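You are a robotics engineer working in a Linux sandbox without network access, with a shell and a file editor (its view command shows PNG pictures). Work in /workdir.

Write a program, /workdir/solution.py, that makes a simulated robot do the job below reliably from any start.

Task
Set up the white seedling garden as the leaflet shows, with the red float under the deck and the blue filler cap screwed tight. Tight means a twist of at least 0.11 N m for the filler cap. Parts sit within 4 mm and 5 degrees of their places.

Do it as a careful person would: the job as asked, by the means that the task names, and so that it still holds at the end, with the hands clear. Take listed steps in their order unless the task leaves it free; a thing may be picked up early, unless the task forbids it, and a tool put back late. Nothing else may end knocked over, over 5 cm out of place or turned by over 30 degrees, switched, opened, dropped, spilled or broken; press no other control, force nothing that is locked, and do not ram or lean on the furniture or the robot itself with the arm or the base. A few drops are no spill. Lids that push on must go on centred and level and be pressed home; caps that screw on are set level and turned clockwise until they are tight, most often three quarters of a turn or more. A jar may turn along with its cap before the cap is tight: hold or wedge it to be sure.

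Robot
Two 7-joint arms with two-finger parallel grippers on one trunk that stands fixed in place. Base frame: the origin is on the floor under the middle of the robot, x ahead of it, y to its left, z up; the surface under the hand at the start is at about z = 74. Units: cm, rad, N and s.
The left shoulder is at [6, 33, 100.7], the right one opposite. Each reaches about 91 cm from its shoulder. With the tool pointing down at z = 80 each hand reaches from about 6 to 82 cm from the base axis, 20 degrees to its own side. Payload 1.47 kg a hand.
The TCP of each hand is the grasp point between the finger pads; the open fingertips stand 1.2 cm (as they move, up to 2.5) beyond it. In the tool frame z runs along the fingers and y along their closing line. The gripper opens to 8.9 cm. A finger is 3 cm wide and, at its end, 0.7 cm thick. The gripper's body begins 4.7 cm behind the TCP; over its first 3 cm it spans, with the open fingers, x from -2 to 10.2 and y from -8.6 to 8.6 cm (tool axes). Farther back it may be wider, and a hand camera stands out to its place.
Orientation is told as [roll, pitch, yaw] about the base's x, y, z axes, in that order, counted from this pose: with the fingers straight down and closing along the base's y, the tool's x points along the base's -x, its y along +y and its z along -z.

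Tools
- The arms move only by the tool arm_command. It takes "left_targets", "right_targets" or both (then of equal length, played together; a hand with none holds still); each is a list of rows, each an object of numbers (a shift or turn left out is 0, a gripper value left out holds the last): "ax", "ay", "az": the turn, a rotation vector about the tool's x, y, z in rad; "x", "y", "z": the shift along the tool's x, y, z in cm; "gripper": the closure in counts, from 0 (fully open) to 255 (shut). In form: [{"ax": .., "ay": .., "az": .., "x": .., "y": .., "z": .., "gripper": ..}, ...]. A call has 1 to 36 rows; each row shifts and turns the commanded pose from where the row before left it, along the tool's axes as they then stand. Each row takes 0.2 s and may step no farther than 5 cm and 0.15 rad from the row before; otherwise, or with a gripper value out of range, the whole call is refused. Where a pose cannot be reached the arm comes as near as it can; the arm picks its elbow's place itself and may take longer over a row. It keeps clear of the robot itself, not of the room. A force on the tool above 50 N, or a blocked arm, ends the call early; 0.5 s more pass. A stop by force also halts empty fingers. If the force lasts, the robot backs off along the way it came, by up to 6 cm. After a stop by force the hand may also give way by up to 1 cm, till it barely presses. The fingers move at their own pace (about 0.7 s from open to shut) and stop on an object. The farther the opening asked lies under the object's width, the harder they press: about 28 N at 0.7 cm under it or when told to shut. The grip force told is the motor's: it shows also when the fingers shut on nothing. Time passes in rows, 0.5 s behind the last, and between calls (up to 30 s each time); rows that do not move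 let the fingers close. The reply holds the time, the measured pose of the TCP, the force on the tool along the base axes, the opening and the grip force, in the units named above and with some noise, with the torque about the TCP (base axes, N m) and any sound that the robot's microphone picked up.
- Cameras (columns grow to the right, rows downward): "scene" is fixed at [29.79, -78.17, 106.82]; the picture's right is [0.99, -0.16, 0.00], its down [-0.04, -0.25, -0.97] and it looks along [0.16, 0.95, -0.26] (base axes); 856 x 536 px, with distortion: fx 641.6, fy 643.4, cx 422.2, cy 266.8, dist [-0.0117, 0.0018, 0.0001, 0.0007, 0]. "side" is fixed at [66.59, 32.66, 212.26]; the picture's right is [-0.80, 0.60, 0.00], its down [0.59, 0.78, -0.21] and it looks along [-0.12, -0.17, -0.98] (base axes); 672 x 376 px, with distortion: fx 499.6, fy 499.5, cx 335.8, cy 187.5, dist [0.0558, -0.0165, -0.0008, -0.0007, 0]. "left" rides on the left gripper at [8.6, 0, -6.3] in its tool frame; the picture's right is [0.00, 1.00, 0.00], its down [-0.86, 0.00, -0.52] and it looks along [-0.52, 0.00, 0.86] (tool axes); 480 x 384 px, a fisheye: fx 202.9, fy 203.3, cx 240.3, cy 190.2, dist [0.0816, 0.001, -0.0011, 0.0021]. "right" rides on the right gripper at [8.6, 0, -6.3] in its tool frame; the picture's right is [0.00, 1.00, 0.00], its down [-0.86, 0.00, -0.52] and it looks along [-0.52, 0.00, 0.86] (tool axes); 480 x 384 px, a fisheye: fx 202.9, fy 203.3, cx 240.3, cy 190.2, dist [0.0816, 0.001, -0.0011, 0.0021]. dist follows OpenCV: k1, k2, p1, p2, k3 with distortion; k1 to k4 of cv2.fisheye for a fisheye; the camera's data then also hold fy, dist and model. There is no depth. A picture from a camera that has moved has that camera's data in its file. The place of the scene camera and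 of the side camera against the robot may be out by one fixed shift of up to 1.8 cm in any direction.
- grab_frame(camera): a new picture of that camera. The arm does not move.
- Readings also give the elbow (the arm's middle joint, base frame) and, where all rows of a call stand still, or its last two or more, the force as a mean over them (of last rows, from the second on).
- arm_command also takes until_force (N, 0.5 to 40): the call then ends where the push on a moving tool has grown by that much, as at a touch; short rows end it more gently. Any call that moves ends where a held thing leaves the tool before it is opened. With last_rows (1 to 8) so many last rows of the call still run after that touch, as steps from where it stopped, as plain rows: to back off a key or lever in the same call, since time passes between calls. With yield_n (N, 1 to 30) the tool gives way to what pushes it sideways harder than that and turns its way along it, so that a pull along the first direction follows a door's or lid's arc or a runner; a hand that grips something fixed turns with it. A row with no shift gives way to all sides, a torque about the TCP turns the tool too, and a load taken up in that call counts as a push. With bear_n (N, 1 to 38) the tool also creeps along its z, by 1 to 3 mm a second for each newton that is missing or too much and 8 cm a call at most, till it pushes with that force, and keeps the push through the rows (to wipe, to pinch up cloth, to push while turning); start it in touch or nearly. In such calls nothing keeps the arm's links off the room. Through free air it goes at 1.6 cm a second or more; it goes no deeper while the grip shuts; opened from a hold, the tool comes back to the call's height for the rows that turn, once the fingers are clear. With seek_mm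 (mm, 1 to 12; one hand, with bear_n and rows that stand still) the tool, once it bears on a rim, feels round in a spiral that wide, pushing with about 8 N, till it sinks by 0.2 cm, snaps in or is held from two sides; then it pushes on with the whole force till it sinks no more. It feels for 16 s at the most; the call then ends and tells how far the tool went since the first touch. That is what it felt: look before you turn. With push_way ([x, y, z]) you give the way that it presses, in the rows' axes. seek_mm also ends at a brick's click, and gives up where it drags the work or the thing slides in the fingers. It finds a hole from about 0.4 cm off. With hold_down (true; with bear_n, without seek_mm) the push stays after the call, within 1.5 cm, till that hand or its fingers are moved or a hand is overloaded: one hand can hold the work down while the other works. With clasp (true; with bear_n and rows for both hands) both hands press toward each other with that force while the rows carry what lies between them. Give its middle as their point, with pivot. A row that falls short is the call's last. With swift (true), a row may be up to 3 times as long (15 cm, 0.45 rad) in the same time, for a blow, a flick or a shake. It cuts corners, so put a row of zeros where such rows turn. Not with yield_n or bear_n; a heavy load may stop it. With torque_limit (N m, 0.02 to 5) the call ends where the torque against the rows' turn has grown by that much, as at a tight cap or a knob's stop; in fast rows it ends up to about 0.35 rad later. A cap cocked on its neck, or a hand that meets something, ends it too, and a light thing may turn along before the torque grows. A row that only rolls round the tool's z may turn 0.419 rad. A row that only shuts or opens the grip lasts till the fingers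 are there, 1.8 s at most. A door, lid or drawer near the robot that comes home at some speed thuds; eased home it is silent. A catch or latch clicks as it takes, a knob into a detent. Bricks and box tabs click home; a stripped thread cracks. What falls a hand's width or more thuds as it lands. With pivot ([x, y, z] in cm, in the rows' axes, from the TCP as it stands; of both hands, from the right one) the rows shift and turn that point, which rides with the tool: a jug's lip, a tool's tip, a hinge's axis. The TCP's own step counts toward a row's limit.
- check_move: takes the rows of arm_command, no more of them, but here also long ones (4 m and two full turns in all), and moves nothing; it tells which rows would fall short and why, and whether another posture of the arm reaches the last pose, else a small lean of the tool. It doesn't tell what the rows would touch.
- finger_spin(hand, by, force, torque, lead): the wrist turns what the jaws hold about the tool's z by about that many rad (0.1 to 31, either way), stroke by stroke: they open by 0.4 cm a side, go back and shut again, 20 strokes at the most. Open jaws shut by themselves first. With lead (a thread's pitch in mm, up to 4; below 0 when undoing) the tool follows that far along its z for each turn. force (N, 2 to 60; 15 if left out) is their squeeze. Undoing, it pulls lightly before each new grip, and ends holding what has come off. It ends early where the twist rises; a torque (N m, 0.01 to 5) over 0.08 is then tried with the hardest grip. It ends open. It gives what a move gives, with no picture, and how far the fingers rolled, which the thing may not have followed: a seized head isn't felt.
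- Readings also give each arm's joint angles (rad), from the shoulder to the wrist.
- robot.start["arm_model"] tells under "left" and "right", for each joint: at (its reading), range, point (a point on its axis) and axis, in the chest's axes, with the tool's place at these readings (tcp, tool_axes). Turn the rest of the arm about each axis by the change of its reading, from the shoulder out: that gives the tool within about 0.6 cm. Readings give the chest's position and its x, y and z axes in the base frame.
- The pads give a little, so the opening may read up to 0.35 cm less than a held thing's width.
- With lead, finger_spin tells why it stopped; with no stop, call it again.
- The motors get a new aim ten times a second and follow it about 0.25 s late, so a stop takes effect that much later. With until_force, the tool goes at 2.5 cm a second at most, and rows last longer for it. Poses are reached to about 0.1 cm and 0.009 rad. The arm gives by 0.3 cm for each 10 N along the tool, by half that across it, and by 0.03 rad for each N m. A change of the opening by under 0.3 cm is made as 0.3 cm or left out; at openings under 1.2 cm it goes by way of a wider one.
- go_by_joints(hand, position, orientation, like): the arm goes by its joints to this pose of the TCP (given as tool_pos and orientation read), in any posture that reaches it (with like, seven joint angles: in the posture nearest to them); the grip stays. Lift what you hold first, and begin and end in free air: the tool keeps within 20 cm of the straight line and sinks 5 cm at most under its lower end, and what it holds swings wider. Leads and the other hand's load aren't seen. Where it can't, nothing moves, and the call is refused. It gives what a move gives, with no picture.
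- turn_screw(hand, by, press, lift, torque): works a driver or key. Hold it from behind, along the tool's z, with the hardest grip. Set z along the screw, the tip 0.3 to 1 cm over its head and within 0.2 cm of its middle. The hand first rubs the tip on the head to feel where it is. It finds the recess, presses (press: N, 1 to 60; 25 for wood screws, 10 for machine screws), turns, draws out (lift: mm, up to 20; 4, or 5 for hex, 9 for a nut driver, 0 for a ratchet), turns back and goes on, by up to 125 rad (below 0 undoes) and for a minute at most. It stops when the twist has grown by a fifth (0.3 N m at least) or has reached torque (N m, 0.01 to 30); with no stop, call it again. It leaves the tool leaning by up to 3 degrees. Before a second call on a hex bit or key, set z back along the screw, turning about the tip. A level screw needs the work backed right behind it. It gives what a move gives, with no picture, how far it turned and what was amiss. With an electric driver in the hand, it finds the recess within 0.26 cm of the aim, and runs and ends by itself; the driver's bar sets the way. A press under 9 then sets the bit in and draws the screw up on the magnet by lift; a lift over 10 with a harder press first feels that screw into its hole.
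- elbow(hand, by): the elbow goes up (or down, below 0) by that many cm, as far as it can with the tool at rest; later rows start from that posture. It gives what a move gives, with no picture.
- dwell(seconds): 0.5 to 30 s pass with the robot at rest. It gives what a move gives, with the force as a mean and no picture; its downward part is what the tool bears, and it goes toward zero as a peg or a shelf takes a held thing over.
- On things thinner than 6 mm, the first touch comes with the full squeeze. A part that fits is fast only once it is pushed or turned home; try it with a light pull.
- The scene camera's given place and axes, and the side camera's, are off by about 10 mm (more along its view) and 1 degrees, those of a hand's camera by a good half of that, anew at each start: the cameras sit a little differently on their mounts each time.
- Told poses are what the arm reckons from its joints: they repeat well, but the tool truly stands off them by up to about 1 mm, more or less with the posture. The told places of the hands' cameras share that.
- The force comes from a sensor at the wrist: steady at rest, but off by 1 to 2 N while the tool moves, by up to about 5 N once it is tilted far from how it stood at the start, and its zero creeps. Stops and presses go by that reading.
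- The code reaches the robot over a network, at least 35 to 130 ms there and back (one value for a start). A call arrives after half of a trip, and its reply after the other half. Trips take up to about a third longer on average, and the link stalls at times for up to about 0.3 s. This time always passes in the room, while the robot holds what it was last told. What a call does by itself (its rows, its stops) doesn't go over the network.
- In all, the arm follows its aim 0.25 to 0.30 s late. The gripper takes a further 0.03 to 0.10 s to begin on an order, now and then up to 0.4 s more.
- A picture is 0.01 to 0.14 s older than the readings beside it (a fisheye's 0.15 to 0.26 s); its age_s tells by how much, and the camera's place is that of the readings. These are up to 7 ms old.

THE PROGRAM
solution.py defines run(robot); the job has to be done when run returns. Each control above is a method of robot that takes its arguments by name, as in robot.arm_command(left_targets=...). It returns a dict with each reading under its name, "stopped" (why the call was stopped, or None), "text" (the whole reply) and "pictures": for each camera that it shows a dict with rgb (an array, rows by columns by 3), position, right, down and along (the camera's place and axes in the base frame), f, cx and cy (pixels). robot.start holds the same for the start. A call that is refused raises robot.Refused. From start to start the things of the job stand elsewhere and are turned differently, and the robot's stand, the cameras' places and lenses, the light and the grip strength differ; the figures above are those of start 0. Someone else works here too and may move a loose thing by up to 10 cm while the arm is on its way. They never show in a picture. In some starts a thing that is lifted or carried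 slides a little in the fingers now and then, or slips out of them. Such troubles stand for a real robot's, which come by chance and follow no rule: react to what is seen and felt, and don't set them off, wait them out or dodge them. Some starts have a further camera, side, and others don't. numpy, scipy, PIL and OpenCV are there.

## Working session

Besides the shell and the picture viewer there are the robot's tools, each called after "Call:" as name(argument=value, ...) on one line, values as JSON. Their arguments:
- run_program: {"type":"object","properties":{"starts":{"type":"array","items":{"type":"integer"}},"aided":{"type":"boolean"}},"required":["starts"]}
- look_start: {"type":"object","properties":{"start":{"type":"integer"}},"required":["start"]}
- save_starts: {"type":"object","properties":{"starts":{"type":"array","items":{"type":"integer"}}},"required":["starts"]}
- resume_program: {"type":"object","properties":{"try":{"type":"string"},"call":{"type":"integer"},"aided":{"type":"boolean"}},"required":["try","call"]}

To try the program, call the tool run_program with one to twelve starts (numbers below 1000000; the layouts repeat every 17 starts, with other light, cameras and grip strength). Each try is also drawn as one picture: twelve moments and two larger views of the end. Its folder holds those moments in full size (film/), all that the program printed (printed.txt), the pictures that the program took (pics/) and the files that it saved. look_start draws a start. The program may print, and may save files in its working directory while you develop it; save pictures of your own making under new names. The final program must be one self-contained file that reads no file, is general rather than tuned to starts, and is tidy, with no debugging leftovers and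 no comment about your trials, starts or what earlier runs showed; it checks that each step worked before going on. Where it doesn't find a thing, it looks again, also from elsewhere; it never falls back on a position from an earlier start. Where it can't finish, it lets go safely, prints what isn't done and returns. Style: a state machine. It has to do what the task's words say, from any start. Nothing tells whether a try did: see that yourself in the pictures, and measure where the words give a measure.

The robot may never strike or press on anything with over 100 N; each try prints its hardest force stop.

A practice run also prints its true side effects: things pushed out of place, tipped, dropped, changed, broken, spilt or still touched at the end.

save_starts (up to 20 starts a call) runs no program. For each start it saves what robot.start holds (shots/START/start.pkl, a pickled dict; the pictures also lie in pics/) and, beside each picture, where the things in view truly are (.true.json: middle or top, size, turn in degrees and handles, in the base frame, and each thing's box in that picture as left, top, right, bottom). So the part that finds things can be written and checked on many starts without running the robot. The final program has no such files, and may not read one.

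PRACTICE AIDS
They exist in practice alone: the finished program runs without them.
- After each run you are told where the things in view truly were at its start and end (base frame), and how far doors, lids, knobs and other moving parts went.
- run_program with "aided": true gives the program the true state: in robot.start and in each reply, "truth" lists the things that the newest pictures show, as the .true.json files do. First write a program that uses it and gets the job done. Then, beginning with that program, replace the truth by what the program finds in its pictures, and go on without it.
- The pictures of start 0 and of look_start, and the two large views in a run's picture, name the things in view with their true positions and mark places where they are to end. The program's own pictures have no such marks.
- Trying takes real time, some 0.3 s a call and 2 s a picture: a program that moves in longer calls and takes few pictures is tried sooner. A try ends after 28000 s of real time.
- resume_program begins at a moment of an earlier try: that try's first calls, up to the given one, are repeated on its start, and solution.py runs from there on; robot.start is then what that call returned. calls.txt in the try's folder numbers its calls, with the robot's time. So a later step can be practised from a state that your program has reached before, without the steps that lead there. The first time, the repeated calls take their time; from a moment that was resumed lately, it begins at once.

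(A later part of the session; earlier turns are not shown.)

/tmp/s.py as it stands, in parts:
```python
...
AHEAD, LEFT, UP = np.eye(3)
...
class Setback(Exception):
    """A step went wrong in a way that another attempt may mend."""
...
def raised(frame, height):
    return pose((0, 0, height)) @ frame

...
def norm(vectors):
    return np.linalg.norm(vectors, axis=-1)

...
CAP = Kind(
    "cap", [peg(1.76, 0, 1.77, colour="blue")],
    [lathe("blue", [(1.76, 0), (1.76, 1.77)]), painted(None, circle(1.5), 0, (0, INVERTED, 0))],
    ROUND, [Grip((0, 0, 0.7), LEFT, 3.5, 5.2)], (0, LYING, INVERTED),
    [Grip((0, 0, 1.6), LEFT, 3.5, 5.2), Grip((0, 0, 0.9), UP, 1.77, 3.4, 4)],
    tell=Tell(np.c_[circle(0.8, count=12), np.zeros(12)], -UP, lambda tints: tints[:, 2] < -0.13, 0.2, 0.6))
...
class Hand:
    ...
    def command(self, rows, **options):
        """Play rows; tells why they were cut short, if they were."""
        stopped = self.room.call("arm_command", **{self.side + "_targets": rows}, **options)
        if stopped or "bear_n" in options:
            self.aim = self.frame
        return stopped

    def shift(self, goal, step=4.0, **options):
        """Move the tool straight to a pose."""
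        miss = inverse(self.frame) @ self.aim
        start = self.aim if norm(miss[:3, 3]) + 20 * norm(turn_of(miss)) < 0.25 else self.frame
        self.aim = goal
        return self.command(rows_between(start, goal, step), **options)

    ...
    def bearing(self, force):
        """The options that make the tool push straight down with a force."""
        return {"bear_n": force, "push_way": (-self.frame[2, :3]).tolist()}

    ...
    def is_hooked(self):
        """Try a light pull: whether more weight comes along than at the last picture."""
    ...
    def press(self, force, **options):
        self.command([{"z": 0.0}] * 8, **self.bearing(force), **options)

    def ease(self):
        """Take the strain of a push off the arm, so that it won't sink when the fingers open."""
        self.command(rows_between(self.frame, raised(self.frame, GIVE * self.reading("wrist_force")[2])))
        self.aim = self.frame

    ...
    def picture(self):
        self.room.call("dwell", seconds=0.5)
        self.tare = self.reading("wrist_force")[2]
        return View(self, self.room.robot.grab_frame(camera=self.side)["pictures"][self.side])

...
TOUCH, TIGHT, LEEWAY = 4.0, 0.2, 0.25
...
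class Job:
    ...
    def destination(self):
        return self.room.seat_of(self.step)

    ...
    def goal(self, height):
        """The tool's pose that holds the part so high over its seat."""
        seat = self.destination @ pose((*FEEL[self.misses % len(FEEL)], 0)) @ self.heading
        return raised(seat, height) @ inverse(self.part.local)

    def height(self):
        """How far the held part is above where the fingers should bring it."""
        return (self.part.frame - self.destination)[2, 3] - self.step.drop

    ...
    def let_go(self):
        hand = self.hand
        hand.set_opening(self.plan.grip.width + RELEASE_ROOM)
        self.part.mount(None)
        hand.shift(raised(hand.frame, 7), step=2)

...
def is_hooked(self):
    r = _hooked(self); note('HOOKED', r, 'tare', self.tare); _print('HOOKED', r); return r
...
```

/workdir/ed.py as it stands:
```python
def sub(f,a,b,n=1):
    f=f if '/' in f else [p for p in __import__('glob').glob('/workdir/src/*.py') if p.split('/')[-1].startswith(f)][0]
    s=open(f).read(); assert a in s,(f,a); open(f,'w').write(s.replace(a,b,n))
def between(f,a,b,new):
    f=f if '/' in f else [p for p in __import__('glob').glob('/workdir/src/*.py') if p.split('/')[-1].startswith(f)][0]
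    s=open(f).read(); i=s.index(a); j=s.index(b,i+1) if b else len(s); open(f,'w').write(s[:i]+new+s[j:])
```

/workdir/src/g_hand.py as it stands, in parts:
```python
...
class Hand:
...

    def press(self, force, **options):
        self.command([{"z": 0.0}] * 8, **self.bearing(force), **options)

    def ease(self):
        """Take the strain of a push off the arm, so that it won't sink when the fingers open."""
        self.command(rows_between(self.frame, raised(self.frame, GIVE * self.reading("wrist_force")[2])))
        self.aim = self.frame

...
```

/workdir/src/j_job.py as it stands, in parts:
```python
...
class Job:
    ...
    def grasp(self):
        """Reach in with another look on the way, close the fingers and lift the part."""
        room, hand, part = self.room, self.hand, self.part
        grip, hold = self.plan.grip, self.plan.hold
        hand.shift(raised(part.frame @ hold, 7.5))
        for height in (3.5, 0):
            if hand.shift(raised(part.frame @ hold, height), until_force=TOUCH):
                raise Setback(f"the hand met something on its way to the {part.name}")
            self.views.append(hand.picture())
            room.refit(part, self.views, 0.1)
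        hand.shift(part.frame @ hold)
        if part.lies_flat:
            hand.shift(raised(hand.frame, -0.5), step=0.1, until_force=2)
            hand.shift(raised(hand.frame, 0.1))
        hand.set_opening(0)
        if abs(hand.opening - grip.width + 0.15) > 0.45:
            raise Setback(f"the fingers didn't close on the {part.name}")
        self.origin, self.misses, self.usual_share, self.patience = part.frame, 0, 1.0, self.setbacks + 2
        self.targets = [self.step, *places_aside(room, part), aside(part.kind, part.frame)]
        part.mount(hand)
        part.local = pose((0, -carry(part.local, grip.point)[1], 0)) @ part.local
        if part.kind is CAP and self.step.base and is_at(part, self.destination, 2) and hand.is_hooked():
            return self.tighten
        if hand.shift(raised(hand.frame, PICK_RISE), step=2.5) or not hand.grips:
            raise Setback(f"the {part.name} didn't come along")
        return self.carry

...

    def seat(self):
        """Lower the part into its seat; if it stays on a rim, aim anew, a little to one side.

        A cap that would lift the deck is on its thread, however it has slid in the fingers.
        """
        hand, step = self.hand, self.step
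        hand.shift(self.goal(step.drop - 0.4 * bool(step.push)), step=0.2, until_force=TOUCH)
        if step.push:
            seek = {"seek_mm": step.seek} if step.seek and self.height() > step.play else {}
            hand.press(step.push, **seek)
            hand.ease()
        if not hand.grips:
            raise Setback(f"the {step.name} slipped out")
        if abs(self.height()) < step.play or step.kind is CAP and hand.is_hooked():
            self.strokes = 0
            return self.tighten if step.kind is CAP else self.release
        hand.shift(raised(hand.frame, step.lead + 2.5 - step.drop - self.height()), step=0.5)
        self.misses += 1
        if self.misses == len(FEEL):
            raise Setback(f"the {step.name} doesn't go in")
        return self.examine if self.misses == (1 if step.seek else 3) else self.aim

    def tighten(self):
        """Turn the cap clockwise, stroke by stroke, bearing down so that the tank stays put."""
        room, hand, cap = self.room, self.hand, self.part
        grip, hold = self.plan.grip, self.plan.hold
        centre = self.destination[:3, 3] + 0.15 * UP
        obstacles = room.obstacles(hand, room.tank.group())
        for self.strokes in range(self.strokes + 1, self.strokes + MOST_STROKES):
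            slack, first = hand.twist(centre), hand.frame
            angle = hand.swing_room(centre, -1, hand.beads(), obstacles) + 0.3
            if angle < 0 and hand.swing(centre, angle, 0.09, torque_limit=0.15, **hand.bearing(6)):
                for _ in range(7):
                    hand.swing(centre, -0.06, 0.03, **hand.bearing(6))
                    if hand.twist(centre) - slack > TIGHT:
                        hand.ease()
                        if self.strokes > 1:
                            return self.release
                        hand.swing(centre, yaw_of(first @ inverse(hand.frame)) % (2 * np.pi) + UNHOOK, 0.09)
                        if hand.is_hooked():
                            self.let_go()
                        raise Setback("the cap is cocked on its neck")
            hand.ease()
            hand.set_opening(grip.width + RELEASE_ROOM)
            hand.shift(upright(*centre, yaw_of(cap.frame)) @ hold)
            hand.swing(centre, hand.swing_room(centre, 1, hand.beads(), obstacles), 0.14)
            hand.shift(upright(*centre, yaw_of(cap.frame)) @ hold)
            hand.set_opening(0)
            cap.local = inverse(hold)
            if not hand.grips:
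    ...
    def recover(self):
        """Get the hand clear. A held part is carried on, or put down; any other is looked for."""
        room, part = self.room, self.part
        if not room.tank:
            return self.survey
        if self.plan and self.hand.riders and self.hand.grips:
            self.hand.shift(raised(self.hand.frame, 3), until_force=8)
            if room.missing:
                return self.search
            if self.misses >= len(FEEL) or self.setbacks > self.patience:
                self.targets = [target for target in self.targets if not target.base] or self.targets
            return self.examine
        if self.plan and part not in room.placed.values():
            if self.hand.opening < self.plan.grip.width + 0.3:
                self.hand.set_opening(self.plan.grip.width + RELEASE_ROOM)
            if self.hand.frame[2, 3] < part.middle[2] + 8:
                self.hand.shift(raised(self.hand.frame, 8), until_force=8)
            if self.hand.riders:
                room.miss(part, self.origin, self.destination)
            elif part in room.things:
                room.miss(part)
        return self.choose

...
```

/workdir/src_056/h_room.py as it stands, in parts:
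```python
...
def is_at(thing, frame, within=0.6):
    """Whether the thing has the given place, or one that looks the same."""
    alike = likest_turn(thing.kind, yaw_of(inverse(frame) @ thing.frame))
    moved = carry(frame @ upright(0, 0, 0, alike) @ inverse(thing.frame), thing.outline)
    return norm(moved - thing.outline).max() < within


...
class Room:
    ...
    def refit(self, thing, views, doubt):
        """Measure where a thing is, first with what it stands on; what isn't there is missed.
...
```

```bash
cd /workdir && python3 - <<'E'
from ed import *
between('g', "    def press(self, force, **options):", "    def ease(self):", '''    def press(self, force, depth, **options):
        """Bear down for as long as it takes to sink so deep."""
        self.command([{"z": 0.0}] * (8 + int(3 * max(depth, 0))), **self.bearing(force), **options)

''')
sub('j', """        if part.kind is CAP and self.step.base and is_at(part, self.destination, 2) and hand.is_hooked():
""", """        if self.cap_has_caught():
""")
between('j', "    def seat(self):", "        hand.shift(raised(hand.frame, step.lead + 2.5", '''    def cap_has_caught(self):
        """Whether the hand holds the cap on its thread, so that it would lift the deck too."""
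        on_neck = self.step.kind is CAP and self.step.base and is_at(self.part, self.destination, 2)
        return on_neck and self.hand.is_hooked()

    def goes_in(self, **options):
        """Press the part home, if it needs that; tells whether it is in."""
        hand, step = self.hand, self.step
        if step.push:
            hand.press(step.push, self.height(), **options)
            hand.ease()
        if not hand.grips:
            raise Setback(f"the {step.name} slipped out")
        return abs(self.height()) < step.play or self.cap_has_caught()

    def seat(self):
        """Lower the part into its seat; if it stays on a rim, feel round, and then aim anew."""
        hand, step = self.hand, self.step
        hand.shift(self.goal(step.drop - 0.4 * bool(step.push)), step=0.2, until_force=TOUCH)
        if self.goes_in() or step.seek and self.height() > 0 and self.goes_in(seek_mm=step.seek):
            self.strokes = 0
            return self.tighten if step.kind is CAP else self.release
''')
sub('j', """        centre = self.destination[:3, 3] + 0.15 * UP
""", """        if norm((cap.frame - self.destination)[:2, 3]) > 0.35:
            room.refit(room.tank, [hand.picture()], 0.7)
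        centre = self.destination[:3, 3] + 0.15 * UP
""")
sub('j', """                        if hand.is_hooked():
                            self.let_go()
""", "")
sub('j', """        if self.plan and self.hand.riders and self.hand.grips:
            self.hand.shift""", """        if self.plan and self.hand.riders and self.hand.grips and not self.cap_has_caught():
            self.hand.shift""")
E
diff -r src_056 src; sed -n '/def seat_of/,/^$/p;/def is_free/,/^$/p;/def floors/,/^$/p' src/h_room.py
```

```text
diff -r src_056/g_hand.py src/g_hand.py
30c30
<         self.correction, self.doubt, self.wood = np.eye(4), 0.8, np.zeros(3)
---
>         self.correction, self.doubt, self.wood, self.tare = np.eye(4), 0.8, np.zeros(3), 0.0
255,256c255,267
<     def press(self, force, **options):
<         self.command([{"z": 0.0}] * 8, **self.bearing(force), **options)
---
>     def is_hooked(self):
>         """Try a light pull: whether more weight comes along than at the last picture."""
>         start = self.frame
>         self.shift(raised(start, 0.7), step=0.35)
>         self.room.call("dwell", seconds=1.5)
>         hooked = self.reading("wrist_force")[2] < self.tare - 0.7
>         if hooked:
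>             self.shift(start, step=0.35)
>         return hooked
> 
>     def press(self, force, depth, **options):
>         """Bear down for as long as it takes to sink so deep."""
>         self.command([{"z": 0.0}] * (8 + int(3 * max(depth, 0))), **self.bearing(force), **options)
267a279
>         self.tare = self.reading("wrist_force")[2]
diff -r src_056/j_job.py src/j_job.py
7c7
< # The cap would lift the deck, unless it is first turned back so far past where it was set on.
---
> # To come off its thread, the cap is turned back so far past where it was set on.
174c174
<         if part.kind is CAP and self.step.base and is_at(part, raised(self.destination, 0.35)):
---
>         if self.cap_has_caught():
237,238c237,243
<     def seat(self):
<         """Lower the part into its seat; if it stays on a rim, aim anew, a little to one side."""
---
>     def cap_has_caught(self):
>         """Whether the hand holds the cap on its thread, so that it would lift the deck too."""
>         on_neck = self.step.kind is CAP and self.step.base and is_at(self.part, self.destination, 2)
>         return on_neck and self.hand.is_hooked()
> 
>     def goes_in(self, **options):
>         """Press the part home, if it needs that; tells whether it is in."""
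240d244
<         hand.shift(self.goal(step.drop - 0.4 * bool(step.push)), step=0.2, until_force=TOUCH)
242,243c246
<             seek = {"seek_mm": step.seek} if step.seek and self.height() > step.play else {}
<             hand.press(step.push, **seek)
---
>             hand.press(step.push, self.height(), **options)
247c250,256
<         if abs(self.height()) < step.play:
---
>         return abs(self.height()) < step.play or self.cap_has_caught()
> 
>     def seat(self):
>         """Lower the part into its seat; if it stays on a rim, feel round, and then aim anew."""
>         hand, step = self.hand, self.step
>         hand.shift(self.goal(step.drop - 0.4 * bool(step.push)), step=0.2, until_force=TOUCH)
>         if self.goes_in() or step.seek and self.height() > 0 and self.goes_in(seek_mm=step.seek):
250,251d258
<         if step.kind is CAP:
<             hand.swing(self.part.middle, UNHOOK, 0.09)
261a269,270
>         if norm((cap.frame - self.destination)[:2, 3]) > 0.35:
>             room.refit(room.tank, [hand.picture()], 0.7)
379c388
<         if self.plan and self.hand.riders and self.hand.grips:
---
>         if self.plan and self.hand.riders and self.hand.grips and not self.cap_has_caught():
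    def seat_of(self, step):
        return self.placed[step.base].frame @ step.seat if step.base else step.seat

    def is_free(self, thing, margin):
        """Whether the thing's core keeps so far from all other things.

    def floors(self):
        """The heights and areas of the places that a part may lie on: the table and the tank."""
        floors = [(TABLE, self.top + (2, -2))]
        if self.tank in self.things:
            covered = any(rider.kind is DECK for rider in self.tank.riders)
            reach = np.abs(self.tank.frame[:2, :2]) @ (15, 5.5)
            floors.append((TABLE + (LEDGE + PLATE if covered else FLOOR),
                           self.tank.frame[:2, 3:] + np.outer(reach, (-1, 1))))
        return floors
```

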